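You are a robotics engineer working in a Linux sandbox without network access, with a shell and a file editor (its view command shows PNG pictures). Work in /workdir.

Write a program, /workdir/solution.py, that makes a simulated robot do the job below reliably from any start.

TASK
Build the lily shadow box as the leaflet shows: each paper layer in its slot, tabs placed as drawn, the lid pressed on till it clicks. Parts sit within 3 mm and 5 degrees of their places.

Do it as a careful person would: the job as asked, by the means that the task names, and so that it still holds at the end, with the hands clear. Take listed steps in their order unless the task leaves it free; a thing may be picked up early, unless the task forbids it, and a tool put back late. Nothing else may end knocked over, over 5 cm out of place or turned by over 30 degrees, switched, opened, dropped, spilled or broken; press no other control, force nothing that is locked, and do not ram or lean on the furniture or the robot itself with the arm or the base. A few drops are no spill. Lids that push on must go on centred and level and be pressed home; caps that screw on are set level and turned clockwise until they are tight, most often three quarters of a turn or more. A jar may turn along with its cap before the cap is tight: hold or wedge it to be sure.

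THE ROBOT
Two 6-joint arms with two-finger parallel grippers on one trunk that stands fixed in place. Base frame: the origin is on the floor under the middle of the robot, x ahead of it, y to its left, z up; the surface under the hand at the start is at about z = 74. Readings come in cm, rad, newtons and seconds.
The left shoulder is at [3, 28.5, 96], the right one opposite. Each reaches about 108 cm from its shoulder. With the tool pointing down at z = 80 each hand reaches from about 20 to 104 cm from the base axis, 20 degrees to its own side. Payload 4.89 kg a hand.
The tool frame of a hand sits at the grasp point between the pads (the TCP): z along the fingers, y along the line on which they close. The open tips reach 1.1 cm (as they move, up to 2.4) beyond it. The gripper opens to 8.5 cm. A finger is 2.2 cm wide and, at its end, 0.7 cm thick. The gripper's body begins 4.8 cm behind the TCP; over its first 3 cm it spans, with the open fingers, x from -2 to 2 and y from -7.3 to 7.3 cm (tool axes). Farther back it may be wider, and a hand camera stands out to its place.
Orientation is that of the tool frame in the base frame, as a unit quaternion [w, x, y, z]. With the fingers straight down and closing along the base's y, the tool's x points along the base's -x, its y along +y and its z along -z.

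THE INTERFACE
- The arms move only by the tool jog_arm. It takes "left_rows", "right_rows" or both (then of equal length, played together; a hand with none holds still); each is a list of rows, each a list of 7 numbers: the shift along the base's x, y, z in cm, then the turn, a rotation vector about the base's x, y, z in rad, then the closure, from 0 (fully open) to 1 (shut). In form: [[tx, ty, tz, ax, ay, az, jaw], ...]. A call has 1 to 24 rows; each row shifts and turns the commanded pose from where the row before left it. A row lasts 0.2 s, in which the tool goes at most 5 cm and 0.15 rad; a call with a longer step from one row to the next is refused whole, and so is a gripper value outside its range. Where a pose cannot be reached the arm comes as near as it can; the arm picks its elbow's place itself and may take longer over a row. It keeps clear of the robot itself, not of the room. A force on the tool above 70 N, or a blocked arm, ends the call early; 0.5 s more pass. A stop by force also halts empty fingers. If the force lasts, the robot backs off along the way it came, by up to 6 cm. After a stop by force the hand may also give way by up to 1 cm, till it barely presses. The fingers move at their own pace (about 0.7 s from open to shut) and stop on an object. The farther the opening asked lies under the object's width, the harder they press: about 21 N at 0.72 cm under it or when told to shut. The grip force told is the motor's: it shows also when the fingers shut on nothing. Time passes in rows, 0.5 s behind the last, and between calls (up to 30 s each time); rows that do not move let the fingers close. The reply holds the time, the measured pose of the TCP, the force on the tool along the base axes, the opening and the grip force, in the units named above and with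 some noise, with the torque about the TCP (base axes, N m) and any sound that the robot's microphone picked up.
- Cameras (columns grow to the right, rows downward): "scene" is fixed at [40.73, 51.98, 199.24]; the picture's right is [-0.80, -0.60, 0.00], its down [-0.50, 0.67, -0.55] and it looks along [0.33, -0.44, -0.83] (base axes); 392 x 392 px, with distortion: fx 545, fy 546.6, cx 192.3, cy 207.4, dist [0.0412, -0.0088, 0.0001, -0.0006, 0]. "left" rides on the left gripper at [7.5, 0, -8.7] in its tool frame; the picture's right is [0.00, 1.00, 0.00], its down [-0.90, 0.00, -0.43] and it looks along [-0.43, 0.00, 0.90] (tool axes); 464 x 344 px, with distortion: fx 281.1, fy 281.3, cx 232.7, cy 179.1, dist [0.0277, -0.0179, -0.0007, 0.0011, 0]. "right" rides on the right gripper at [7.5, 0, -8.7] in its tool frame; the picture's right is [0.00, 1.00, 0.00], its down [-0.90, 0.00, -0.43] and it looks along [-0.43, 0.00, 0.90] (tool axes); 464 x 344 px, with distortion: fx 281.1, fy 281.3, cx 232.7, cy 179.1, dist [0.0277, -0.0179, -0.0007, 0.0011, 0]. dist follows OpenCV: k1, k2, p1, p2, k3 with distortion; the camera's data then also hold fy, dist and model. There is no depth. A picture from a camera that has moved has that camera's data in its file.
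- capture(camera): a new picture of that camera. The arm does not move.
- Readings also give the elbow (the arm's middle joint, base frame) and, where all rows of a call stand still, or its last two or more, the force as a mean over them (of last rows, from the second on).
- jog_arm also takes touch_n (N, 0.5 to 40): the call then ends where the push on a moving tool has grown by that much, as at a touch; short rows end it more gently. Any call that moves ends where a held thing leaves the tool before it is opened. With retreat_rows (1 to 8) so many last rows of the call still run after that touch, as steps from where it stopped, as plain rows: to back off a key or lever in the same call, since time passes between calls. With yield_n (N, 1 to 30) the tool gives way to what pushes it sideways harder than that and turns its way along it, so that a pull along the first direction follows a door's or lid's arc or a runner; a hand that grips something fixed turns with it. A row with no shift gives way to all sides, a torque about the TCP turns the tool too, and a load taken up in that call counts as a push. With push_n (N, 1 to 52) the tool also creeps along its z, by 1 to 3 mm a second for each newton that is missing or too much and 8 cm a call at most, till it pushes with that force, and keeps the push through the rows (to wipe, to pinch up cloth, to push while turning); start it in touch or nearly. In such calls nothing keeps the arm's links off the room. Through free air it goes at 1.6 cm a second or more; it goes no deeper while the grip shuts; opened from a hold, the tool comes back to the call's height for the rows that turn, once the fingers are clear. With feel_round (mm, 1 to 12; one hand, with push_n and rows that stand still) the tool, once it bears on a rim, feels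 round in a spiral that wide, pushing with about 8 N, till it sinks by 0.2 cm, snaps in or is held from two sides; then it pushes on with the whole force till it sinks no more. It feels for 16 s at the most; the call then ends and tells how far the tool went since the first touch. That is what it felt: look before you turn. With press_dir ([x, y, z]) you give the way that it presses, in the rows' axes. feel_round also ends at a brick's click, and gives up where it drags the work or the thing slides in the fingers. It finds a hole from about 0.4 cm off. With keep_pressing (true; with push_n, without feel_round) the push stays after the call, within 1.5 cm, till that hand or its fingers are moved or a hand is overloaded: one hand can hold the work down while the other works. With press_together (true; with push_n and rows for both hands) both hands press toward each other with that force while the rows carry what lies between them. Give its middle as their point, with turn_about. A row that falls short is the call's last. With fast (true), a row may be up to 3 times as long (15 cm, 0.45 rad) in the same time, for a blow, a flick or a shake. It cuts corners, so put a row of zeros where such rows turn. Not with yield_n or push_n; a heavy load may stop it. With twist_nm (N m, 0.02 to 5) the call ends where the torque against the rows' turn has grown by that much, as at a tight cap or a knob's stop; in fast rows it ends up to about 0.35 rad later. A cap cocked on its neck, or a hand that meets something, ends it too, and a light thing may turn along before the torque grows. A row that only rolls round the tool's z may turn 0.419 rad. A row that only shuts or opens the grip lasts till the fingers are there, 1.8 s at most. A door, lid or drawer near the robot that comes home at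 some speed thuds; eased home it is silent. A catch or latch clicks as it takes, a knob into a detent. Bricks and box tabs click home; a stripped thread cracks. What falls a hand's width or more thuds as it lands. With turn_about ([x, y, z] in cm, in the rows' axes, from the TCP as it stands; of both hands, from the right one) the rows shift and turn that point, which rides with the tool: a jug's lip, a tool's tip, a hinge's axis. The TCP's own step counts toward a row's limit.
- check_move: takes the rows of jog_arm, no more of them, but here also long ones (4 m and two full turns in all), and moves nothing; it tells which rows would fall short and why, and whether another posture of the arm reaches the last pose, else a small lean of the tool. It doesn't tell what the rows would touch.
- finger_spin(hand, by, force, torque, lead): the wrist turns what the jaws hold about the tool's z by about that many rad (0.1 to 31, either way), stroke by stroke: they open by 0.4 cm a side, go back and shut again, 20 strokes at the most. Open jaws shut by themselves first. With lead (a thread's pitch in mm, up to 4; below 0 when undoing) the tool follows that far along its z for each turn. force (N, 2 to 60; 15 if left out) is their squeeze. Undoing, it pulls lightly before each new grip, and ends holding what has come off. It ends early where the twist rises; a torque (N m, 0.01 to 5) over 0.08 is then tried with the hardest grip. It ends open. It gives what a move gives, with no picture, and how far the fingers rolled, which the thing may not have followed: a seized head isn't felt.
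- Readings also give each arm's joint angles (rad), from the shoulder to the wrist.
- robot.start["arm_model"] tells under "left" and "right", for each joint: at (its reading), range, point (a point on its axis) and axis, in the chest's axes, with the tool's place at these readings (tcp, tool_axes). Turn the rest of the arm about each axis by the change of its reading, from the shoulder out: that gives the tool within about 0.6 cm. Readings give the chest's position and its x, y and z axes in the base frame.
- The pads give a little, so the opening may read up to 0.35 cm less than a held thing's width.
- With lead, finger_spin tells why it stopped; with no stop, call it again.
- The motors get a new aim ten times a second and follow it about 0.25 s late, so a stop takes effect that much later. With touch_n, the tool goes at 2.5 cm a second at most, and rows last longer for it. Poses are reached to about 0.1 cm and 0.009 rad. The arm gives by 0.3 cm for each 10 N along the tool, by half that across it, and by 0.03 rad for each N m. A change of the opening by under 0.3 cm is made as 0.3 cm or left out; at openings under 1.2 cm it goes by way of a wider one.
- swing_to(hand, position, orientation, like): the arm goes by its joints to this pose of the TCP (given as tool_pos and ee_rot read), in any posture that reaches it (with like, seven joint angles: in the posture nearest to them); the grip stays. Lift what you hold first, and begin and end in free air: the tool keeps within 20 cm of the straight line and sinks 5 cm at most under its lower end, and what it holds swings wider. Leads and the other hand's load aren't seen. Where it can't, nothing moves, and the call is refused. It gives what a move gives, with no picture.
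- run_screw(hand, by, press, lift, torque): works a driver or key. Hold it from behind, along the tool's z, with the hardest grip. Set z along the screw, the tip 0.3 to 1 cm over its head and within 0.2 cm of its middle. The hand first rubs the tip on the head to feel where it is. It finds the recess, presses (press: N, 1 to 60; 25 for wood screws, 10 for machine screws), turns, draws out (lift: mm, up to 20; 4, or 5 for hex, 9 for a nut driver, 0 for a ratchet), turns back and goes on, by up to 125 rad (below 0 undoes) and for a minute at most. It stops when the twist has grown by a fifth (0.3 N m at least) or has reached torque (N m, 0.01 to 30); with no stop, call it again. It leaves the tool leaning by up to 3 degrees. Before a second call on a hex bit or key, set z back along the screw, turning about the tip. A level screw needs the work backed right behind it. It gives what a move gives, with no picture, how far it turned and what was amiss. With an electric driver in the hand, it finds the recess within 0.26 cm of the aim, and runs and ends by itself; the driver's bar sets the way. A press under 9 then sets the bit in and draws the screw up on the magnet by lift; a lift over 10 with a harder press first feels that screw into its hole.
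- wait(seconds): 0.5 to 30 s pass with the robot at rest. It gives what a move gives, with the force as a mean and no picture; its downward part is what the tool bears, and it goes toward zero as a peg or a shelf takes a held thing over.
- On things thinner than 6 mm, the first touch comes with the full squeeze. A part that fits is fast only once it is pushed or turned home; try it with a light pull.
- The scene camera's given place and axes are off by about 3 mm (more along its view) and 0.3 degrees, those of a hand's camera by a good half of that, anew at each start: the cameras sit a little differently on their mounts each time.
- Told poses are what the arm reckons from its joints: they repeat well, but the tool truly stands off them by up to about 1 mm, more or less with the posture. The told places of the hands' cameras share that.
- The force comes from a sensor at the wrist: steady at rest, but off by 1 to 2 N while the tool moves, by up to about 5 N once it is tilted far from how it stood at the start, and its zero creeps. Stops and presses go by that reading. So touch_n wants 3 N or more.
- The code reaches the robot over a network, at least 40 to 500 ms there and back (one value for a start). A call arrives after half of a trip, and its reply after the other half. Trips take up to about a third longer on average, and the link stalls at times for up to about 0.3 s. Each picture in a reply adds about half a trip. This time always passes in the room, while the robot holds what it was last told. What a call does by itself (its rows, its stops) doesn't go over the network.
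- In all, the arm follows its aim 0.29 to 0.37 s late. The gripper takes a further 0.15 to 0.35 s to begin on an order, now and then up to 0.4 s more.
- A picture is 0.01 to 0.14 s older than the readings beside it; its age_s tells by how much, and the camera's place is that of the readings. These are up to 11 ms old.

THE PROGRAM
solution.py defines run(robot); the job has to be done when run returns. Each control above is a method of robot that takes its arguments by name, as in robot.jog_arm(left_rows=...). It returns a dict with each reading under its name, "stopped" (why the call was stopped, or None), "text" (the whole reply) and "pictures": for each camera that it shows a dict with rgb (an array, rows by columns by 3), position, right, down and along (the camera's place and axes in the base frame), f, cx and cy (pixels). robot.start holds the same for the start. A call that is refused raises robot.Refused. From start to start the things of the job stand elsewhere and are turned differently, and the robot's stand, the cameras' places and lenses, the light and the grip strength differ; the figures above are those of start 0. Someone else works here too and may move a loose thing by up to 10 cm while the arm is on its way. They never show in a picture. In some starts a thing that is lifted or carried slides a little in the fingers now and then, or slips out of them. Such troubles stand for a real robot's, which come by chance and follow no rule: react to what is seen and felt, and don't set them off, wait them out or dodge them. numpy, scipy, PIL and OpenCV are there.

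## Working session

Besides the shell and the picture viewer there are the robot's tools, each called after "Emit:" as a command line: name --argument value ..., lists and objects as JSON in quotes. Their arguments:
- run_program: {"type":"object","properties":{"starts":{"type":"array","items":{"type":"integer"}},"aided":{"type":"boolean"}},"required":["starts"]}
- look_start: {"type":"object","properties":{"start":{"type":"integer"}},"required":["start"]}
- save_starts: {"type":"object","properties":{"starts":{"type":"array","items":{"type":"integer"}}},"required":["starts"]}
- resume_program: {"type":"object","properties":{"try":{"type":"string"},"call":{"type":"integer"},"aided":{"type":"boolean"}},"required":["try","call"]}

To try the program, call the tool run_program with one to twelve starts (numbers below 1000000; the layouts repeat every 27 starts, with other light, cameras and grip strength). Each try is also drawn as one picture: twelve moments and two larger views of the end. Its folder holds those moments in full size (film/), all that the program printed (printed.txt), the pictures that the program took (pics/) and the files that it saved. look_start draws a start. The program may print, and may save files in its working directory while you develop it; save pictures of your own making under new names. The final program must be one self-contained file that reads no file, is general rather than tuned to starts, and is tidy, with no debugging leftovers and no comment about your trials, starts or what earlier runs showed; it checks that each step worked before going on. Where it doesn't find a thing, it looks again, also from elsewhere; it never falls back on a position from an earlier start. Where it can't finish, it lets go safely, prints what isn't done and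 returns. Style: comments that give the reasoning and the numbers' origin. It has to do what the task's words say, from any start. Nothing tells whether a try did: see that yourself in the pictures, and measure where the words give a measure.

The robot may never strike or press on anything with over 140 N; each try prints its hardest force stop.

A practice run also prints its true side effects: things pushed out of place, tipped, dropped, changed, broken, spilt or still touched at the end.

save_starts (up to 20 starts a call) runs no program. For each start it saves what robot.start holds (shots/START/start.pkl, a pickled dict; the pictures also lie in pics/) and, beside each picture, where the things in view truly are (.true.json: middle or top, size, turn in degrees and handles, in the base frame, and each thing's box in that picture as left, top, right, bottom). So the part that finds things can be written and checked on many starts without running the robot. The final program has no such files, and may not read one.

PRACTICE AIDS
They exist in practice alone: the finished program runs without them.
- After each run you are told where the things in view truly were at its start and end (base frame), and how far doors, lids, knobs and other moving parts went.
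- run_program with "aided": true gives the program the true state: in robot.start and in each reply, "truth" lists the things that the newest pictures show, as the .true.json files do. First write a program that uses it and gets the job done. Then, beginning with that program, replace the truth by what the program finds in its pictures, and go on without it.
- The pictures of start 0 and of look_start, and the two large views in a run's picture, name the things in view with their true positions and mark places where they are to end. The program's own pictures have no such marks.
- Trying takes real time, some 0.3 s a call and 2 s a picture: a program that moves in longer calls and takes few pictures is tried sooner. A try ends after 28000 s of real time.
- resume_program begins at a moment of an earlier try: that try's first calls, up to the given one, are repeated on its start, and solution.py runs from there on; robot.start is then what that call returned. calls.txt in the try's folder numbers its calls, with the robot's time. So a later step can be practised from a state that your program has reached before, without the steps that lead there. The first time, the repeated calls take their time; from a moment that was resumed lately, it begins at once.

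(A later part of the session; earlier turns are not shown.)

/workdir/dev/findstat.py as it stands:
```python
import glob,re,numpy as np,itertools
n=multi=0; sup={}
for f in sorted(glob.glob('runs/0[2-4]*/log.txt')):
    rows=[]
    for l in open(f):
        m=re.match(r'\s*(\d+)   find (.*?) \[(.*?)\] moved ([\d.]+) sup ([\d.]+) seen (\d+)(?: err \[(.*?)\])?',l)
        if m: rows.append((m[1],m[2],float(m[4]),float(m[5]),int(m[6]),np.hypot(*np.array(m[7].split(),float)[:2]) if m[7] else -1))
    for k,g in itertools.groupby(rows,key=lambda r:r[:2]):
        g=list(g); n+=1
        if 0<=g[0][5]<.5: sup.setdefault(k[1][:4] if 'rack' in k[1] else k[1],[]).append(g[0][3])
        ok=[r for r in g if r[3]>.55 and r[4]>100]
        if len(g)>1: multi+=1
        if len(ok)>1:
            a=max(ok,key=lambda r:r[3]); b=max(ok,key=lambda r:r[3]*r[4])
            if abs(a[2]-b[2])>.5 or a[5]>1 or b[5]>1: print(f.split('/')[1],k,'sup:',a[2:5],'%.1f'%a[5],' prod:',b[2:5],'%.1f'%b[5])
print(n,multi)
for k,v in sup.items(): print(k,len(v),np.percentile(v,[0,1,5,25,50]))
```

```bash
cd /workdir && cat src/60_job*
```

```text
# ----------------------------------------------------------------------------------------------
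# The job.
# ----------------------------------------------------------------------------------------------
SEATS = [pose(BAND_Z[1] * Z, turn * Z) for turn in (0, np.pi)]      # the lid on the box, either way round
LAYER_WITH_RACK, LID_WITH_BOX = 1.6, 3.5    # N; alone a layer reads 1.5 at most, the lid 2, and the box weighs 4.5
ATTEMPTS = 12       # at one part; it may slip several times running, and a new attempt costs only time


def at_seat_height(T):
    """Whether a lid at T is level and as high as on its seat. On the rim it would be 0.8 cm higher."""
    return T[2, 2] > 0.995 and abs(T[2, 3] - TABLE_Z - BAND_Z[1]) < 0.4


class Rack(Body):
    def __init__(self, T):
        super().__init__(rack_shape(range(4)), T, ON_TABLE)
        self.hand = "left" if T[1, 3] > 0 else "right"
        self.layers = {}                # name: the layer's pose in the rack's frame
        self.pulled = np.zeros(3)       # how far the robot has moved it

    def contents(self):
        return [Body(LAYERS[name], self.T @ T, IN_RACK) for name, T in self.layers.items()]

    def reach(self, places, names, slant=1):
        """The reach to spare in lifting these layers out, with the rack at the places."""
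        ways = np.array([T for name in names for T in out_of_rack(name, self.layers[name], slant)])
        return spare_reach(self.hand, on_table(places)[..., None, :, :] @ ways).min(axis=-1)


class Job:
    def __init__(self, robot):
        self.rig = Rig(robot)
        self.arms = self.rig.arms
        self.box = self.lid = self.table = None
        self.layer = None               # the one that is out of its rack and not yet home
        self.racks, self.built = [], []
        self.lid_fast = False           # it has clicked, or a pull has shown that it holds
        self.closed = False             # and it has been seen on its seat

    # ---- what stands where -------------------------------------------------------------------

    def free_arms(self):
        return {name: arm for name, arm in self.arms.items() if not arm.load}

    def bodies(self, but=None):
        """All that is on the table, without one thing and what it holds."""
        held = [arm.load for arm in self.arms.values()]
        bodies = [part for part in (self.lid, self.layer) if part and part is not but and part not in held]
        if but is not self.box:
            bodies += [self.box, *self.layers_in_box()]
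        return bodies + [body for rack in self.racks if rack is not but for body in (rack, *rack.contents())]

    def points(self, but=None):
        return np.concatenate([body.points for body in self.bodies(but)])

    def layers_in_box(self):
        return [Body(LAYERS[name], self.box.T @ in_box(name)) for name in self.built]

    def footprints(self, *things):
        return [(place_of(thing.T), RACK_HALF if thing in self.racks else BAND_HALF) for thing in things]

    def overview(self, higher=0):
        """Pictures of the whole table, two by each free hand."""
        views = []
        for arm in self.free_arms().values():
            arm.other.park()
            arm.set_opening(FULL_OPEN)
            for eye, target in (((58, 30, 120), (79, 28, TABLE_Z)), ((62, 8, 118), (86, 6, TABLE_Z))):
                eye = np.add(eye, (higher, -higher, higher))
                views.append(arm.look(looking(arm.name, eye * (1, arm.side, 1), np.multiply(target, (1, arm.side, 1)))))
            arm.park()
        return views

    def look_round(self, point):
        """Four close pictures of a point, by the nearer free hand."""
        arm = max(self.free_arms().values(), key=lambda arm: arm.side * point[1])
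        arm.other.park()
        eyes = point + [(-17, 0, 24), (-2, 17 * arm.side, 25), (9, 0, 28), (-2, -17 * arm.side, 25)]
        return [arm.look(looking(arm.name, eye, point), max(CLEAR_Z, point[2] + 16)) for eye in eyes]

    def survey(self):
        """Find everything, from further viewpoints if need be."""
        for arm in self.arms.values():
            arm.camera.mount = Guess(np.eye(4), MOUNT)
        views = []
        for higher in (0, 6, -5):
            views += self.overview(higher)
            if self.find_all(views):
                self.table = table_edges(views)
                log('table',self.table)
                for arm in self.arms.values():
                    arm.camera.mount = Guess(arm.camera.mount.T)
                return
        raise Trouble("the box, the lid and two racks with eight layers are not all to be seen")

    def find_all(self, views):
        area = pose((80, 0, TABLE_Z)), (22, 54), np.radians(np.arange(-180, 0, 5))
        self.box = Body(box_shape(), search(box_shape(), views, *area)[0][1], ON_TABLE)
        self.lid = Part("lid", lid_shape(), search(lid_shape(), views, *area)[0][1], SEATS, lid_grips())
        self.racks = [Rack(T) for _, T in search(rack_shape(range(4)), views, *area, count=2, apart=14)]
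        # Share the colours out among the places in the racks. The layers of a rack all face one way.
        slots = list(itertools.product(self.racks, range(4)))
        scores = np.array([[[search(LAYERS[name], views, rack.T @ in_rack(place) @ facing, (0.5, 0.5), [0])[0][0]
                             for facing in FACINGS] for name in TABS] for rack, place in slots])
        colours = linear_sum_assignment(-scores.max(axis=2))[1]
        scores = scores[range(8), colours].reshape(2, 4, 2)
        for (rack, place), colour in zip(slots, colours):
            facing = FACINGS[scores[self.racks.index(rack)].sum(axis=0).argmax()]
            rack.layers[list(TABS)[colour]] = in_rack(place) @ facing
        layers = [layer for rack in self.racks for layer in rack.contents()]
        fit(views, [self.box, self.lid, *self.racks], layers)
        self.face_window(views)
        return scores.max(axis=2).min() > 0.05 and all(b.support > FOUND for b in (self.box, self.lid, *self.racks))

    def face_window(self, views):
        """The box looks alike from both ends, but for the window."""
        vote = window_in_front(views, self.box, self.bodies(but=self.box))
        log('window vote',vote)
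        if vote < 0:
            self.box.place(self.box.T @ pose(turn=np.pi * Z), ON_TABLE)

    def find_again(self, thing, views, height=0):
        """Fit a thing where it last stood, level at that height over the table. Unless that is sure,
        also look for it near there, then farther off."""
        last, others = shifted(on_table(place_of(thing.T)), height * Z), self.bodies(but=thing)
        if thing in self.racks:
            thing.shape = rack_shape([round(T[1, 3] / RACK_PITCH + 1.5) for T in thing.layers.values()])

        def guesses():
            yield last
            for half in (13, 28):
                for _, T in search(thing.shape, views, last, (half, half), np.radians(np.arange(-80, 81, 5)), count=3):
                    if all(gap(T, rack.T)[0] > 10 for rack in self.racks if rack is not thing):
                        yield T

        best, support, seen = last, 0, 0
        for T in guesses():
            thing.place(T, ON_TABLE)
            held = thing.contents() if thing in self.racks else self.layers_in_box() if thing is self.box else []
            fit(views, [thing], held + others)
            log('  find',self.nm(thing),place_of(thing.T),'moved %.2f'%gap(last,thing.T)[0],'sup %.2f seen %.0f'%(thing.support,thing.seen),self.err(thing))
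            # A rack's rails also fit one rail off, but over less length.
            if thing.support > FOUND and thing.seen > 100 and thing.support * thing.seen > support * seen:
                best, support, seen = thing.T, thing.support, thing.seen
            if support > SURE:
                break
        thing.place(best, ON_TABLE)
        return support > FOUND

    def locate(self, thing, arm):
        """Look at box or rack from where the hand is, else from above, else from all round.
        Returns whether it stands within 1 cm of where it was thought to."""
        last = thing.T
        if self.find_again(thing, [arm.look()]):
            return gap(last, thing.T)[0] < 1 and gap(last, thing.T)[1] < 0.1
        above = looking(arm.name, last[:3, 3] + (-16, 4 * arm.side, 42), last[:3, 3])
        if not (self.find_again(thing, [arm.look(above)]) or self.find_again(thing, self.overview())):
            raise Trouble("the box or a rack is no longer to be seen")
        return False

    def find_in_slot(self, layer, views):
        """Whether the layer stands in the free slots, either way round, straight or with its sides in
        different ones; if so, it is placed there."""
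        scenery = [self.box, *self.layers_in_box()]
        free = [in_box(name)[:3, 3] for name in TABS if name not in self.built]
        poses = [self.box.T @ frame((a + b) / 2, 2 * LAYER_HALF * X + b - a, Z) @ UPRIGHT @ facing for facing in FACINGS
                 for a, b in itertools.product(free, repeat=2) if np.linalg.norm(b - a) < 3.5 * SLOT_PITCH]
        bodies = [Body(layer.shape, T, (0.1, 0.1, 0.1, 0, 0, 0)) for T in poses
                  if tab_shows(layer.name, T, views, scenery) > TAB_SHOWS]
        for body in bodies:
            fit(views, [body], scenery, reaches=(2, 1.5))
            log('  in slot?',layer.name,'%.2f sup %.2f'%(tab_shows(layer.name, body.prior, views, scenery),body.support),self.off(layer,body.T),'yaw %.0f'%np.degrees(yaw_of(body.T)))
        found = [body for body in bodies if body.support > FOUND]
        if found:
            layer.place(max(found, key=lambda body: body.support).prior)
        return bool(found)

    def fit_fallen(self, part, views, middle, half):
        """Fit a part that may lie anyhow. Returns whether it was found, and where it is likeliest to be."""
        if part is self.layer and self.find_in_slot(part, views):
            return True, part.middle
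        scenery = self.bodies(but=part)
        solid = np.concatenate([body.points for body in scenery])
        options = []
        whites = [body for body in (self.box, self.lid) if body is not part]
        guesses = [part.T, *(self.box.T @ T for T in part.homes)]
        for score, T in search_space(part.shape, views, middle, half, scenery, whites, self.table, guesses):
            body = Body(part.shape, T, ANYHOW, T @ pose(part.shape.middle))
            fit(views, [body], scenery)
            # Nothing lies in the table, in another thing or in the box beside the slots, or hangs in the air.
            near = distances(part.shape.pieces, body.T, solid)
            sunk = TABLE_Z - body.points[over_table(body.points, self.table), 2].min(initial=np.inf)
            overlap = max((near < -0.12).sum() / 60 - 1, 0)     # a fit that is 2 mm off in a rail cuts 60 points
            possible = (-0.5 < near.min(initial=-sunk) < 0.7 and over_table(body.middle, self.table)
                        and distance([cuboid(BOX_INNER, (0, BOX_HEIGHT))], self.box.T, [body.middle]) > 0)
            log('     cand %.2f sup %.2f seen %.0f overlap %.1f'%(score,body.support,body.seen,overlap),possible,self.off(part,body.T))
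            # The leaflet's print offers edges and colours of all kinds: on it no fit counts, near it only a sure one.
            shows = body.seen > 60 and score > 0.02 and body.middle[0] < WORK_DEPTH + 8
            options.append(((score + body.support - overlap / 2) * (possible and shows), body, sunk))
        worth, body, sunk = max(options, key=lambda option: option[0])
        log('  fallen',part.name,'%.2f sup %.2f'%(worth,body.support),body.middle,self.off(part,body.T))
        found = worth > 0 and body.support > (FOUND if body.middle[0] < WORK_DEPTH else SURE)
        if found:
            part.place(shifted(body.T, max(sunk, 0) * Z))
        return found, (body if worth > 0.5 else part).middle

    def find_fallen(self, part):
        """Look for a part near where it last was, then all over the table; first from afar, then closely."""
        area = part.middle[:2], (26, 26)
        part.place(shifted(part.T, (TABLE_Z + RACK_PLATE - part.points[:, 2].min()) * Z))
        views = []
        for higher in (0, 6, -5):
            views += self.overview(higher)
            for thing in (self.box, *self.racks):
                self.find_again(thing, views)
            _, spot = self.fit_fallen(part, views, *area)
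            views += self.look_round(spot)
            found, _ = self.fit_fallen(part, views, *area)
            if found and (np.linalg.norm(part.middle - spot) < 8 or higher):
                return
            area = (self.table[0] + 24, 0), (28, 64)
        raise Trouble(f"the {part} is nowhere to be seen")

    def confirm(self, part, views):
        """Whether a part is where it is thought to be; its pose is refined by the views."""
        part.place(part.T, NEARLY, part.T @ pose(part.shape.middle))
        fit(views, [part], self.bodies(but=part), reaches=(5, 4, 3, 2, 1.5, 1.5))
        log('  confirm',part.name,'%.2f %.0f'%(part.support,part.seen),part.change,self.off(part,part.T))
        return part.support > FOUND - 0.1

    def sight(self, arm, others=(), earlier=()):
        """Fit the arm's load, and other things, in new pictures of both hands and any earlier ones, and
        take the grip as it now is. The load may have swung between the pads, so several angles are
        tried. Returns whether the load was made out."""
        views, part, fits = [*earlier, arm.look(), arm.other.look()], arm.load, []
        if arm.dropped:
            raise Lost
        places = [on_table(place_of(thing.T)) for thing in others]
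        scenery = [body for body in self.bodies() if body not in others]
        spread = IN_HAND if arm.grip.working else ANYHOW
        for swing in (0, 0.12, -0.12, 0.25, -0.25, 0.4, -0.4):
            part.place(arm.T @ pose(turn=swing * Y) @ inverse(arm.grip.T), spread, arm.T)
            for thing, T in zip(others, places):
                thing.place(T, ON_TABLE)
            fit(views, [part, *others], scenery)
            fits.append((part.support, part.T))
            log('  sight',part.name,swing,'%.2f'%part.support,['%.2f'%t.support for t in others],part.change,self.off(part,part.T))
            if part.support > SURE:
                break
        support, T = max(fits, key=lambda option: option[0])
        found = support > FOUND
        if found and support < SURE and part is self.layer:
            found = sideways_support(part.shape, T, views, [*scenery, *others]) < support + 0.12
            log('  not sideways',found)
        if found:
            arm.grip = arm.grip._replace(T=inverse(T) @ arm.T)
        part.place(arm.load_pose)
        return found

    def sight_over_box(self, arm):
        if not self.sight(arm, [self.box]):
            raise Lost

    # ---- carrying layers and the lid, and getting them back when they have fallen ------------

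    def go(self, arm, goal, margin=1.5):
< truncated lines 267-435 >
...nd, grip, count = plan_slide(self.free_arms(), grips, path, self.points(but=thing))
        arm = self.arms[hand]
        log('slide',self.nm(thing),hand,count,len(path),path[0],path[-1])
        arm.other.park()
        arm.set_opening(grip.thickness + PLAY + 0.4)
        arm.travel(raised(hand, backed(thing.T @ grip.T, 16)))
        arm.move(backed(thing.T @ grip.T, 6), shift=2, touch_n=8)
        in_place = self.locate(thing, arm)
        before = place_of(thing.T)
        if in_place and arm.grasp(thing, grip):
            poses = [shifted(T, lift * Z) @ grip.T for T in [thing.T, *on_table(path[1:count])]]
            arm.follow(poses, touch_n=20)
            arm.move(shifted(arm.T, (poses[-1][2, 3] - lift - arm.T[2, 3]) * Z), shift=0.3)
            thing.place(arm.T @ inverse(grip.T), ON_TABLE)
            arm.release(play=PLAY + 0.4 + grip.thickness - arm.width, back=6)
            self.locate(thing, arm)
        if arm.T[2, 3] < CLEAR_Z:
            arm.move(raised(hand, backed(arm.T, 10)))
        moved = place_of(thing.T) - before
        return np.array([*moved[:2], wrap(moved[2])])

    def clear_lid(self, zones):
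        """Set the lid aside if it lies in one of the zones ([(place, half)]), or anyhow but flat on the table."""
        for _ in range(ATTEMPTS):
            flat = self.lid.T[2, 2] > 0.99 and self.lid.T[2, 3] < TABLE_Z + 0.5
            if self.closed or flat and min(apart(place_of(self.lid.T), LID_HALF, *zone) for zone in zones) > 1.4:
                return
            # A rack that is yet to be pulled nearer needs room for that, and for the hand at its side.
            later = [(place_of(rack.T) - (3, 0, 0), np.add(RACK_HALF, (7, 3))) for rack in self.racks
                     if rack.layers and rack.reach(place_of(rack.T), rack.layers) < 1]
            try:
                arm = self.fetch(self.lid)
                self.set_down(arm, zones + later)
                if self.find_again(self.lid, [arm.look()]):
                    continue
            except Lost:
                self.let_go()
            self.find_fallen(self.lid)
        raise Trouble("the lid can't be got out of the way")

    def box_reach(self, places, both):
        """The reach to spare with the parts that are yet to go in over their homes: for one hand, and for
        the layers' own side. It is better if both reach, as either may have to bring a part that has fallen."""
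        over = {name: shifted(in_box(name), (RIM_RISE + 2.5) * Z) @ tab_grips(name)[0].T
                for name in TABS if name not in self.built}
        over["lid"], boxes = shifted(SEATS[0], 3 * Z) @ self.lid.grips[0].T, on_table(places)
        spares = np.min([[posture(hand, boxes @ T).spare + 1 for hand in SIDE] for T in over.values()], axis=0)
        own = [spare_reach(rack.hand, boxes @ over[name]) for rack in self.racks for name in rack.layers]
        return np.min([spares.min(axis=0) if both else spares.max(axis=0), *own], axis=0)

    def bring_box(self):
        """Draw the box to where the hands reach it. With layers in it, it is moved only if it has to be."""
        grips = [grip for grip in box_grips() if all(
            distance(reaching(grip), grip.T, apply(in_box(name), LAYERS[name].points)) > 0 for name in self.built)]
        for _ in range(6):
            start, racks = place_of(self.box.T), self.footprints(*self.racks)
            for both in [False] if self.built else [True, False]:
                if self.box_reach(start, both) > 1.3 and abs(np.cos(start[2])) < 0.6:
                    return
                path = plan_box(start, lambda places: self.box_reach(places, both), racks, self.table)
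                if path is not None:
                    break
            else:
                break
            if self.lid not in [arm.load for arm in self.arms.values()]:
                self.clear_lid([(place, BAND_HALF) for place in path[::-2]] + [(path[-1], np.add(BAND_HALF, 2))])
            self.slide(self.box, path, grips, lift=0.5)
        raise Trouble("the box can't be brought within reach")

    def pull_rack(self, rack, path):
        self.clear_lid([(place, RACK_HALF) for place in path[::-2]])
        outer = [grip for grip in rack_grips() if (rack.T @ grip.T)[1, 2] * SIDE[rack.hand] < 0]
        rack.pulled += self.slide(rack, path, outer, lift=0)

    def bring_rack(self, rack, name):
        """If the layer is out of reach, pull the rack so near that all in it are within."""
        for _ in range(5):
            start = place_of(rack.T)
            if rack.reach(start, [name]) > 0.7:
                return
            others = self.footprints(self.box, *(other for other in self.racks if other is not rack))
            self.pull_rack(rack, plan_drag(start, lambda places: rack.reach(places, rack.layers), others, self.table))
        raise Trouble("a rack can't be brought within reach")

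    def put_rack_back(self, rack):
        for _ in range(4):
            if np.hypot(*rack.pulled[:2]) < 2 and abs(rack.pulled[2]) < 0.2:
                return
            start = place_of(rack.T)
            self.pull_rack(rack, fine_path(start, start - rack.pulled))
        raise Trouble("a rack is not back in its place")

    # ---- building ----------------------------------------------------------------------------

    def watch_pose(self, arm):
        """From here a hand sees the rim and, between its open fingers, the face of what is held over it."""
        middle = self.box.T[:3, 3] + BOX_HEIGHT * Z
        return looking(arm.name, middle + (-26, 7 * arm.side, 16), middle + 3 * Z)

    def calibrate(self):
        """Fit the cameras' mounts to the box as seen with the wrists rolled to several angles."""
        views = []
        for arm in self.arms.values():
            arm.other.park()
            arm.set_opening(FULL_OPEN)
            arm.camera.mount = Guess(np.eye(4), MOUNT)
            for sign in (1, -1):
                views.append(arm.look(raised(arm.name, self.box.T @ frame((2 * sign, 0, 26), sign * X, -Z))))
            views.append(arm.look(self.watch_pose(arm)))
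        found = self.find_again(self.box, views)
        for arm in self.arms.values():
            arm.camera.mount = Guess(arm.camera.mount.T)
        if not found:
            raise Trouble("the box is not where it was put")
        self.face_window(views)

    def hold_over_box(self, arm, T):
        """Carry the load to T in the box's frame, and sight both. If the box has been moved, follow it."""
        watcher = arm.other
        for _ in range(4):
            watcher.park()
            self.go(arm, raised(arm.name, self.box.T @ T @ arm.grip.T), margin=2)
            watcher.set_opening(FULL_OPEN)
            watcher.travel(self.watch_pose(watcher))
            last = self.box.T
            self.sight_over_box(arm)
            if self.box.support > FOUND and gap(last, self.box.T)[0] < 1:
                return
            self.box.place(last)
            self.locate(self.box, watcher)
            self.bring_box()
            if not arm.load:
                raise Lost
        raise Trouble("the box doesn't stay in its place")

    def off_home(self, layer, T):
        """How far a layer at T is from home, along its own axes, at its worst corners."""
        corners = all_of(*np.transpose(layer.shape.solids[0]))
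        off = apply(inverse(self.box.T @ layer.homes[0]) @ T, corners) - corners
        return off[np.abs(off).argmax(axis=0), range(3)]

    def is_home(self, layer):
        """Whether both hands' cameras, from where they are, show the layer's tab in its place."""
        views = [arm.look() for arm in self.arms.values()]
        if not self.find_again(self.box, views):
            return False
        shows = tab_shows(layer.name, self.box.T @ layer.homes[0], views, [self.box, *self.layers_in_box()])
        log('  home?',layer.name,'%.2f'%shows,self.off(layer,self.box.T @ layer.homes[0]))
        return shows > TAB_SHOWS

    def take_from_rack(self, rack, name):
        """Returns the arm that has lifted the layer out of its rack."""
        grip = tab_grips(name)[0]
        for _ in range(6):
            self.bring_rack(rack, name)
            arm = self.arms[rack.hand]
            arm.other.park()
            arm.set_opening(grip.thickness + PLAY + 0.4)
            arm.travel(raised(arm.name, backed(rack.T @ rack.layers[name] @ grip.T, 4)))
            if self.locate(rack, arm):
                break
        else:
            raise Trouble("a rack doesn't stay in its place")
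        slant = next((slant for slant in (0, 0.3, 0.6) if rack.reach(place_of(rack.T), [name], slant) > 0.7), 1)
        way = [rack.T @ T for T in out_of_rack(name, rack.layers[name], slant)]
        self.layer = Part(name, LAYERS[name], rack.T @ rack.layers.pop(name), [in_box(name)], layer_grips(name))
        if not arm.grasp(self.layer, grip):
            raise Lost
        arm.load, arm.grip = self.layer, grip
        log('took',name,slant,arm.width)
        arm.move(way[1], shift=1)
        arm.move(way[2], shift=3)
        return arm

    def insert_layer(self, arm):
        """Bring the layer's foot over its slot, feel it in, look whether it is in the right one, and
        lower it till it stands."""
        layer, home = arm.load, arm.load.homes[0]

        def over(rise):
            return self.box.T @ shifted(home, rise * Z) @ arm.grip.T

        def off():
            return self.off_home(layer, arm.load_pose)

        self.hold_over_box(arm, shifted(home, (RIM_RISE + 3.9) * Z))
        for _ in range(6):
            arm.move(over(RIM_RISE + 2.5))
            arm.move(over(RIM_RISE + 0.6), shift=1, touch_n=5)
            self.sight_over_box(arm)
            for _ in range(5):
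                log('    off',off())
                if abs(off()[0]) < 0.06 and abs(off()[2]) < 0.1:
                    break
                arm.move(over(RIM_RISE + 0.6), touch_n=8)
            arm.move(shifted(arm.T, -2.2 * Z), shift=0.3, touch_n=5)
            log('    entered',off(),arm.force)
            self.sight_over_box(arm)
            if off()[1] < RIM_RISE - 0.8 and abs(off()[2]) < 0.35:
                break
            arm.move(shifted(arm.T, (RIM_RISE + 1 - off()[1]) * Z), shift=1)
        else:
            raise Lost
        arm.other.move(backed(arm.other.T, 11))
        for _ in range(4):
            arm.move(over(-0.15), shift=0.6, touch_n=6)
            log('    down',off(),arm.force)
            if off()[1] < 0.3:
                break
        layer.place(arm.load_pose)
        arm.release(play=0.9, back=8)
        arm.set_opening(FULL_OPEN)

    def build_in(self, name):
        rack = next(rack for rack in self.racks if name in rack.layers)
        for _ in range(ATTEMPTS):
            with contextlib.suppress(Lost):
                arm = self.fetch(self.layer, RIM_RISE + 2) if self.layer else self.take_from_rack(rack, name)
                self.insert_layer(arm)
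                if self.is_home(self.layer):
                    break
            self.let_go()
            self.find_fallen(self.layer)
            if np.abs(self.off_home(self.layer, self.layer.T)).max() < 0.4:
                break
        else:
            raise Trouble(f"the {name} layer doesn't go into its slot")
        self.built.append(name)
        self.layer = None

    def press_lid(self, arm):
        """Set the lid on the box, centred and level, and press it till it clicks."""
        seat = max(SEATS, key=lambda T: min(self.reach_over(arm.name, T @ arm.grip.T, 3.5), 2)
                   - 0.1 * abs(posture(arm.name, self.box.T @ T @ arm.grip.T).roll - posture(arm.name, arm.T).roll))

        def over(rise):
            return self.box.T @ shifted(seat, rise * Z) @ arm.grip.T

        def height():
            return arm.T[2, 3] - over(0)[2, 3]

        self.hold_over_box(arm, shifted(seat, 4.7 * Z))
        for push in (25, 30, 35, 35):       # it snaps at about 15 N
            arm.move(over(3))
            for _ in range(3):
                arm.move(over(1.3), shift=1, touch_n=5)
                self.sight_over_box(arm)
            arm.move(over(1.3))
            for _ in range(3):
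                if height() > 0.35:
                    arm.move(over(-0.2), shift=0.3, touch_n=6)
            log('  lid touch',height(),arm.force)
            if height() < 0.5:              # else it stands on the rim, 0.8 cm up
                with contextlib.suppress(Lost):     # the lid may be fast even if its handle has slid
                    arm.jog(np.zeros((10, 6)), push_n=push, press_dir=[0, 0, -1])
                heard = any(sound in self.rig.reply["text"] for sound in ("snap", "click"))
                self.lid_fast = heard or self.lid_holds(arm)
                log('  lid pressed',height(),arm.force,heard,self.lid_fast)
            if self.lid_fast:
                self.lid.place(self.box.T @ seat)
                arm.release(play=3, back=8)
                arm.set_opening(FULL_OPEN)
                return

    def lid_holds(self, arm):
        """A light pull: a lid that is fast takes the box along."""
        start = arm.T
        arm.move(shifted(start, 0.9 * Z), shift=0.3)
        weight = arm.weigh()
        arm.move(shifted(start, 0.4 * Z), shift=0.3, touch_n=10)
        return weight > LID_WITH_BOX

    def lid_shows_on(self, views):
        """Whether the views show the lid on its seat. The box is hard to see under it, but nothing else
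        holds it at that height."""
        found = self.find_again(self.lid, views, BAND_Z[1]) and self.confirm(self.lid, views)
        log('  home? lid',found,'%.2f %.2f'%(self.lid.support,self.lid.T[2, 3] - TABLE_Z - BAND_Z[1]))
        return found and self.lid.support > SURE and at_seat_height(self.lid.T)

    def close_lid(self):
        for _ in range(ATTEMPTS):
            self.lid_fast = False
            with contextlib.suppress(Lost):
                self.press_lid(self.fetch(self.lid, 3))
            if self.lid_fast and (self.lid_shows_on([arm.look() for arm in self.arms.values()])
                                  or self.lid_shows_on(self.overview())):
                break
            self.let_go()
            self.find_fallen(self.lid)
        else:
            raise Trouble("the lid doesn't go on")
        self.closed = True

    def build(self):
        self.survey()
        self.bring_box()
        self.calibrate()
        self.bring_box()        # the closer look may have put the window, and so the tabs, on the other side
        for name in TABS:
            self.build_in(name)
        self.close_lid()
        for rack in self.racks:
            self.put_rack_back(rack)


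def run(robot):
    job = Job(robot)
    try:
        job.build()
    except (Trouble, robot.Refused) as trouble:
        left = [f"{name} layer" for name in TABS if name not in job.built] + ["lid"] * (not job.closed)
        print(f"Not done: {trouble}. Not in place: {', '.join(left) or 'no part'}.")
    job.let_go()
```

Emit:
run_program --starts '[820793,3017,3018,3019,3016,3013,3014,3021,3022,3006,3007,3004]' --aided true

```text
start 820793: the program ran to its end; ended at 833 s after 443 calls; force stops 0; side effects: none; picture: runs/043_start820793/film.png
truly, at the start (base frame, cm): shadow box middle [90.6, -6.2, 80.4], turned 151.0 degrees; black paper layer middle [83.0, -31.4, 81.6], turned -70.0 degrees; green paper layer middle [88.0, 22.2, 81.6], turned -84.0 degrees; yellow paper layer middle [94.3, -27.4, 81.6], turned -70.0 degrees; red paper layer middle [76.5, 21.0, 81.6], turned -84.0 degrees; pink paper layer middle [88.7, -29.4, 81.6], turned -70.0 degrees; teal paper layer middle [93.9, 22.9, 81.6], turned -84.0 degrees; blue paper layer middle [82.4, 21.6, 81.6], turned -84.0 degrees; cream paper layer middle [77.4, -33.5, 81.6], turned -70.0 degrees; shadow box lid middle [69.2, -8.4, 76.9], turned 179.0 degrees; slotted rack middle [85.6, -30.5, 75.1], turned -70.0 degrees; slotted rack middle [85.2, 21.9, 75.1], turned -84.0 degrees
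truly, at the end (base frame, cm): shadow box middle [72.3, -0.1, 80.4], turned 90.0 degrees; shadow box lid middle [72.3, -0.1, 88.9], turned -90.0 degrees

start 3017: the program ran to its end; ended at 935 s after 481 calls; force stops 0; side effects: none; picture: runs/043_start3017/film.png
truly, at the start (base frame, cm): shadow box middle [90.6, -6.2, 80.4], turned 151.0 degrees; black paper layer middle [83.0, -31.4, 81.6], turned -70.0 degrees; green paper layer middle [88.0, 22.2, 81.6], turned -84.0 degrees; yellow paper layer middle [94.3, -27.4, 81.6], turned -70.0 degrees; red paper layer middle [76.5, 21.0, 81.6], turned -84.0 degrees; pink paper layer middle [88.7, -29.4, 81.6], turned -70.0 degrees; teal paper layer middle [93.9, 22.9, 81.6], turned -84.0 degrees; blue paper layer middle [82.4, 21.6, 81.6], turned -84.0 degrees; cream paper layer middle [77.4, -33.5, 81.6], turned -70.0 degrees; shadow box lid middle [69.2, -8.4, 76.9], turned 179.0 degrees; slotted rack middle [85.6, -30.5, 75.1], turned -70.0 degrees
truly, at the end (base frame, cm): shadow box middle [72.2, 0.0, 80.4], turned 90.0 degrees; shadow box lid middle [72.2, 0.0, 88.9], turned -90.0 degrees

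start 3018: the program ran to its end; ended at 1085 s after 477 calls; force stops 0; side effects: none; picture: runs/043_start3018/film.png
truly, at the start (base frame, cm): shadow box middle [86.7, 2.9, 80.4], turned -4.0 degrees; black paper layer middle [75.1, -26.3, 81.6], turned -84.0 degrees; green paper layer middle [89.0, 29.9, 81.6], turned -105.0 degrees; yellow paper layer middle [87.0, -25.0, 81.6], turned -84.0 degrees; red paper layer middle [77.8, 32.8, 81.6], turned -105.0 degrees; pink paper layer middle [81.0, -25.7, 81.6], turned -84.0 degrees; teal paper layer middle [94.8, 28.3, 81.6], turned -105.0 degrees; blue paper layer middle [83.6, 31.2, 81.6], turned -105.0 degrees; cream paper layer middle [69.1, -27.0, 81.6], turned -84.0 degrees; shadow box lid middle [68.5, 7.4, 76.9], turned -64.0 degrees; slotted rack middle [86.3, 30.6, 75.1], turned -105.0 degrees
truly, at the end (base frame, cm): shadow box middle [73.7, 2.1, 80.4], turned 90.0 degrees; shadow box lid middle [73.7, 2.1, 88.9], turned -90.0 degrees

start 3019: the program ran to its end; ended at 950 s after 480 calls; force stops 0; side effects: none; picture: runs/043_start3019/film.png
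truly, at the start (base frame, cm): shadow box middle [89.2, 6.6, 80.4], turned 57.0 degrees; black paper layer middle [82.6, -16.6, 81.6], turned -104.0 degrees; green paper layer middle [91.1, 39.6, 81.6], turned -72.0 degrees; yellow paper layer middle [94.3, -19.4, 81.6], turned -104.0 degrees; red paper layer middle [80.1, 35.9, 81.6], turned -72.0 degrees; pink paper layer middle [88.4, -18.0, 81.6], turned -104.0 degrees; teal paper layer middle [96.7, 41.5, 81.6], turned -72.0 degrees; blue paper layer middle [85.8, 37.8, 81.6], turned -72.0 degrees; cream paper layer middle [76.8, -15.2, 81.6], turned -104.0 degrees; shadow box lid middle [69.7, 7.1, 76.9], turned -53.0 degrees; slotted rack middle [88.4, 38.7, 75.1], turned -72.0 degrees
truly, at the end (base frame, cm): shadow box middle [71.3, 5.9, 80.4], turned 89.0 degrees; shadow box lid middle [71.3, 5.9, 88.9], turned -91.0 degrees

start 3016: the program ran to its end; ended at 853 s after 473 calls; force stops 0; side effects: none; picture: runs/043_start3016/film.png
truly, at the start (base frame, cm): shadow box middle [81.9, -1.2, 80.4], turned -93.0 degrees; black paper layer middle [82.9, -22.1, 81.6], turned -94.0 degrees; green paper layer middle [91.1, 22.8, 81.6], turned -85.0 degrees; yellow paper layer middle [94.9, -23.0, 81.6], turned -94.0 degrees; red paper layer middle [79.6, 21.8, 81.6], turned -85.0 degrees; pink paper layer middle [88.9, -22.6, 81.6], turned -94.0 degrees; teal paper layer middle [97.1, 23.3, 81.6], turned -85.0 degrees; blue paper layer middle [85.5, 22.3, 81.6], turned -85.0 degrees; cream paper layer middle [76.9, -21.7, 81.6], turned -94.0 degrees; shadow box lid middle [67.1, 1.9, 76.9], turned -112.0 degrees; slotted rack middle [85.7, -22.3, 75.1], turned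 -94.0 degrees
truly, at the end (base frame, cm): shadow box middle [72.9, 0.0, 80.4], turned -90.0 degrees; black paper layer middle [69.8, 0.0, 81.8], turned -90.0 degrees; green paper layer middle [70.7, 0.0, 81.8], turned -90.0 degrees; yellow paper layer middle [71.6, 0.0, 81.8], turned -90.0 degrees; shadow box lid middle [72.9, 0.0, 88.9], turned -90.0 degrees

start 3013: the program ran to its end; ended at 1000 s after 438 calls; force stops 0; side effects: none; picture: runs/043_start3013/film.png
truly, at the start (base frame, cm): shadow box middle [83.8, -6.7, 80.4], turned 69.0 degrees; black paper layer middle [77.6, -29.5, 81.6], turned -84.0 degrees; green paper layer middle [91.8, 18.4, 81.6], turned -76.0 degrees; yellow paper layer middle [89.6, -28.3, 81.6], turned -84.0 degrees; red paper layer middle [80.6, 15.7, 81.6], turned -76.0 degrees; pink paper layer middle [83.6, -28.9, 81.6], turned -84.0 degrees; teal paper layer middle [97.7, 19.9, 81.6], turned -76.0 degrees; blue paper layer middle [86.5, 17.1, 81.6], turned -76.0 degrees; cream paper layer middle [71.7, -30.1, 81.6], turned -84.0 degrees; shadow box lid middle [68.6, 0.4, 76.9], turned -79.0 degrees
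truly, at the end (base frame, cm): shadow box middle [70.8, -1.9, 80.4], turned 90.0 degrees; shadow box lid middle [70.8, -1.9, 88.9], turned 90.0 degrees

start 3014: the program ran to its end; ended at 798 s after 406 calls; force stops 0; side effects: none; picture: runs/043_start3014/film.png
truly, at the start (base frame, cm): shadow box middle [88.9, 4.0, 80.4], turned 87.0 degrees; black paper layer middle [87.3, -18.8, 81.6], turned -94.0 degrees; green paper layer middle [80.2, 29.1, 81.6], turned -88.0 degrees; yellow paper layer middle [99.3, -19.7, 81.6], turned -94.0 degrees; red paper layer middle [68.7, 28.7, 81.6], turned -88.0 degrees; pink paper layer middle [93.3, -19.2, 81.6], turned -94.0 degrees; teal paper layer middle [86.2, 29.3, 81.6], turned -88.0 degrees; blue paper layer middle [74.7, 28.9, 81.6], turned -88.0 degrees; cream paper layer middle [81.3, -18.3, 81.6], turned -94.0 degrees; shadow box lid middle [72.1, -0.2, 76.9], turned 136.0 degrees; slotted rack middle [77.4, 29.0, 75.1], turned -88.0 degrees
truly, at the end (base frame, cm): shadow box middle [73.3, 2.1, 80.4], turned 90.0 degrees; shadow box lid middle [73.3, 2.1, 88.9], turned -90.0 degrees

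start 3021: the program ran to its end; ended at 834 s after 438 calls; force stops 0; side effects: none; picture: runs/043_start3021/film.png
truly, at the start (base frame, cm): shadow box middle [87.8, 11.4, 80.4], turned 51.0 degrees; black paper layer middle [87.0, -16.9, 81.6], turned -90.0 degrees; green paper layer middle [90.4, 32.4, 81.6], turned -90.0 degrees; yellow paper layer middle [99.0, -17.0, 81.6], turned -90.0 degrees; red paper layer middle [78.8, 32.4, 81.6], turned -90.0 degrees; pink paper layer middle [93.0, -16.9, 81.6], turned -90.0 degrees; teal paper layer middle [96.4, 32.4, 81.6], turned -90.0 degrees; blue paper layer middle [84.8, 32.4, 81.6], turned -90.0 degrees; cream paper layer middle [81.0, -16.8, 81.6], turned -90.0 degrees; shadow box lid middle [70.0, -4.7, 76.9], turned -86.0 degrees; slotted rack middle [87.6, 32.4, 75.1], turned -90.0 degrees
truly, at the end (base frame, cm): shadow box middle [72.1, 4.3, 80.4], turned 90.0 degrees; shadow box lid middle [72.1, 4.3, 88.9], turned -90.0 degrees

start 3022: the program ran to its end; ended at 863 s after 438 calls; force stops 0; side effects: none; picture: runs/043_start3022/film.png
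truly, at the start (base frame, cm): shadow box middle [89.5, 6.1, 80.4], turned 149.0 degrees; black paper layer middle [89.9, -15.1, 81.6], turned -93.0 degrees; green paper layer middle [89.1, 34.0, 81.6], turned -75.0 degrees; yellow paper layer middle [101.9, -15.7, 81.6], turned -93.0 degrees; red paper layer middle [77.9, 31.0, 81.6], turned -75.0 degrees; pink paper layer middle [95.9, -15.4, 81.6], turned -93.0 degrees; teal paper layer middle [94.9, 35.5, 81.6], turned -75.0 degrees; blue paper layer middle [83.7, 32.5, 81.6], turned -75.0 degrees; cream paper layer middle [83.9, -14.8, 81.6], turned -93.0 degrees; shadow box lid middle [73.3, 5.0, 76.9], turned 91.0 degrees
truly, at the end (base frame, cm): shadow box middle [72.2, 3.9, 80.4], turned 90.0 degrees; shadow box lid middle [72.2, 3.9, 88.9], turned 90.0 degrees

start 3006: the program ran to its end; ended at 769 s after 407 calls; force stops 0; side effects: none; picture: runs/043_start3006/film.png
truly, at the start (base frame, cm): shadow box middle [87.4, 5.0, 80.4], turned 162.0 degrees; black paper layer middle [75.9, -16.4, 81.6], turned -122.0 degrees; green paper layer middle [92.7, 25.1, 81.6], turned -96.0 degrees; yellow paper layer middle [86.1, -22.7, 81.6], turned -122.0 degrees; red paper layer middle [81.2, 26.4, 81.6], turned -96.0 degrees; pink paper layer middle [81.0, -19.6, 81.6], turned -122.0 degrees; teal paper layer middle [98.7, 24.4, 81.6], turned -96.0 degrees; blue paper layer middle [87.2, 25.7, 81.6], turned -96.0 degrees; cream paper layer middle [70.8, -13.3, 81.6], turned -122.0 degrees; shadow box lid middle [66.7, 15.3, 76.9], turned -75.0 degrees
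truly, at the end (base frame, cm): shadow box middle [71.6, 5.8, 80.4], turned 90.0 degrees; shadow box lid middle [71.6, 5.8, 88.9], turned 90.0 degrees

start 3007: the program ran to its end; ended at 734 s after 400 calls; force stops 0; side effects: none; picture: runs/043_start3007/film.png
truly, at the start (base frame, cm): shadow box middle [83.5, -8.5, 80.4], turned 103.0 degrees; black paper layer middle [80.3, -37.7, 81.6], turned -127.0 degrees; green paper layer middle [91.5, 20.1, 81.6], turned -97.0 degrees; yellow paper layer middle [90.0, -44.8, 81.6], turned -127.0 degrees; red paper layer middle [80.1, 21.5, 81.6], turned -97.0 degrees; pink paper layer middle [85.2, -41.2, 81.6], turned -127.0 degrees; teal paper layer middle [97.5, 19.3, 81.6], turned -97.0 degrees; blue paper layer middle [86.0, 20.8, 81.6], turned -97.0 degrees; cream paper layer middle [75.5, -34.1, 81.6], turned -127.0 degrees; shadow box lid middle [67.3, -4.0, 76.9], turned -89.0 degrees
truly, at the end (base frame, cm): shadow box middle [73.2, 2.0, 80.4], turned 90.0 degrees; shadow box lid middle [73.2, 2.0, 88.9], turned -90.0 degrees

start 3004: the program ran to its end; ended at 896 s after 414 calls; force stops 0; side effects: none; picture: runs/043_start3004/film.png
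truly, at the start (base frame, cm): shadow box middle [88.2, -5.6, 80.4], turned 113.0 degrees; black paper layer middle [80.5, -28.0, 81.6], turned -73.0 degrees; green paper layer middle [89.6, 26.6, 81.6], turned -116.0 degrees; yellow paper layer middle [92.0, -24.5, 81.6], turned -73.0 degrees; red paper layer middle [79.3, 31.7, 81.6], turned -116.0 degrees; pink paper layer middle [86.2, -26.2, 81.6], turned -73.0 degrees; teal paper layer middle [95.0, 24.0, 81.6], turned -116.0 degrees; blue paper layer middle [84.6, 29.1, 81.6], turned -116.0 degrees; cream paper layer middle [74.8, -29.8, 81.6], turned -73.0 degrees; shadow box lid middle [69.8, 1.0, 76.9], turned -147.0 degrees; slotted rack middle [83.2, -27.2, 75.1], turned -73.0 degrees
truly, at the end (base frame, cm): shadow box middle [73.3, 2.0, 80.4], turned 90.0 degrees; shadow box lid middle [73.3, 2.0, 88.9], turned -90.0 degrees
```

```bash
cd /workdir && python dev/mg.py '043_*' 2>&1 | tail -40; python dev/findstat.py 2>&1 | tail -20; for r in runs/043_*; do echo $r $(grep -c wait $r/calls.txt) $(grep -i "not done" $r/printed.txt); done
```

```text
start3004 home (0.65, 'cream') err 0.08 sight (0.79, 'cream') enter 8 lid ['True 1.00 0.04'] vote 10 fail 0 rake 0 ho 0 felt 1 stop 0 press 1 []
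start3006 home (0.69, 'cream') err 0.24 sight (0.87, 'cream') enter 8 lid ['True 0.98 0.12'] vote 8 fail 0 rake 0 ho 0 felt 1 stop 0 press 1 []
start3007 home (0.68, 'cream') err 0.09 sight (0.81, 'cream') enter 8 lid ['True 0.98 0.06'] vote 11 fail 0 rake 0 ho 0 felt 1 stop 0 press 1 []
start3013 home (0.67, 'cream') err 0.13 sight (0.78, 'pink') enter 8 lid ['True 0.99 0.07'] vote 11 fail 1 rake 0 ho 0 felt 1 stop 0 press 1 []
start3014 home (0.68, 'cream') err 0.14 sight (0.74, 'pink') enter 8 lid ['True 0.98 0.07'] vote 11 fail 0 rake 0 ho 0 felt 1 stop 0 press 1 []
start3016 home (0.77, 'yellow') err 0.13 sight (0.84, 'black') enter 8 lid ['True 0.98 0.07'] vote 11 fail 0 rake 0 ho 0 felt 1 stop 0 press 1 ['blue@85/21/92']
start3017 home (0.56, 'cream') err 0.07 sight (0.81, 'blue') enter 8 lid ['True 0.98 0.06'] vote 9 fail 0 rake 0 ho 0 felt 1 stop 0 press 1 ['cream@70/1/105']
start3018 home (0.72, 'cream') err 0.19 sight (0.78, 'red') enter 8 lid ['True 0.99 0.10'] vote 7 fail 0 rake 0 ho 2 felt 1 stop 0 press 1 ['cream@70/-1/105']
start3019 home (0.39, 'cream') err 0.17 sight (0.79, 'blue') enter 8 lid ['True 0.97 0.06'] vote 10 fail 0 rake 0 ho 0 felt 1 stop 0 press 1 ['cream@68/10/105']
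start3021 home (0.66, 'cream') err 0.18 sight (0.7, 'black') enter 8 lid ['True 0.99 0.04'] vote 11 fail 0 rake 0 ho 0 felt 1 stop 0 press 1 []
start3022 home (0.65, 'cream') err 0.14 sight (0.77, 'cream') enter 8 lid ['True 0.98 0.08'] vote 10 fail 0 rake 0 ho 0 felt 1 stop 0 press 1 []
start820793 home (0.68, 'cream') err 0.06 sight (0.73, 'black') enter 8 lid ['True 0.99 0.04'] vote 10 fail 0 rake 0 ho 0 felt 1 stop 0 press 1 []
033_start22 ('868', 'rack left') sup: (0.48, 0.72, 1554) 1.0  prod: (0.48, 0.72, 1554) 1.0
043_start820793 ('412', 'rack right') sup: (6.03, 0.81, 1310) 6.1  prod: (0.35, 0.72, 1505) 0.3
3543 138
shadow box lid 146 [0.95   0.9545 0.97   0.99   1.    ]
shadow box 1479 [0.35 0.67 0.91 0.96 0.98]
rack 1841 [0.42  0.674 0.74  0.82  0.88 ]
runs/043_start3004 1
runs/043_start3006 1
runs/043_start3007 1
runs/043_start3013 1
runs/043_start3014 1
runs/043_start3016 2
runs/043_start3017 2
runs/043_start3018 2
runs/043_start3019 2
runs/043_start3021 1
runs/043_start3022 1
runs/043_start820793 1
```

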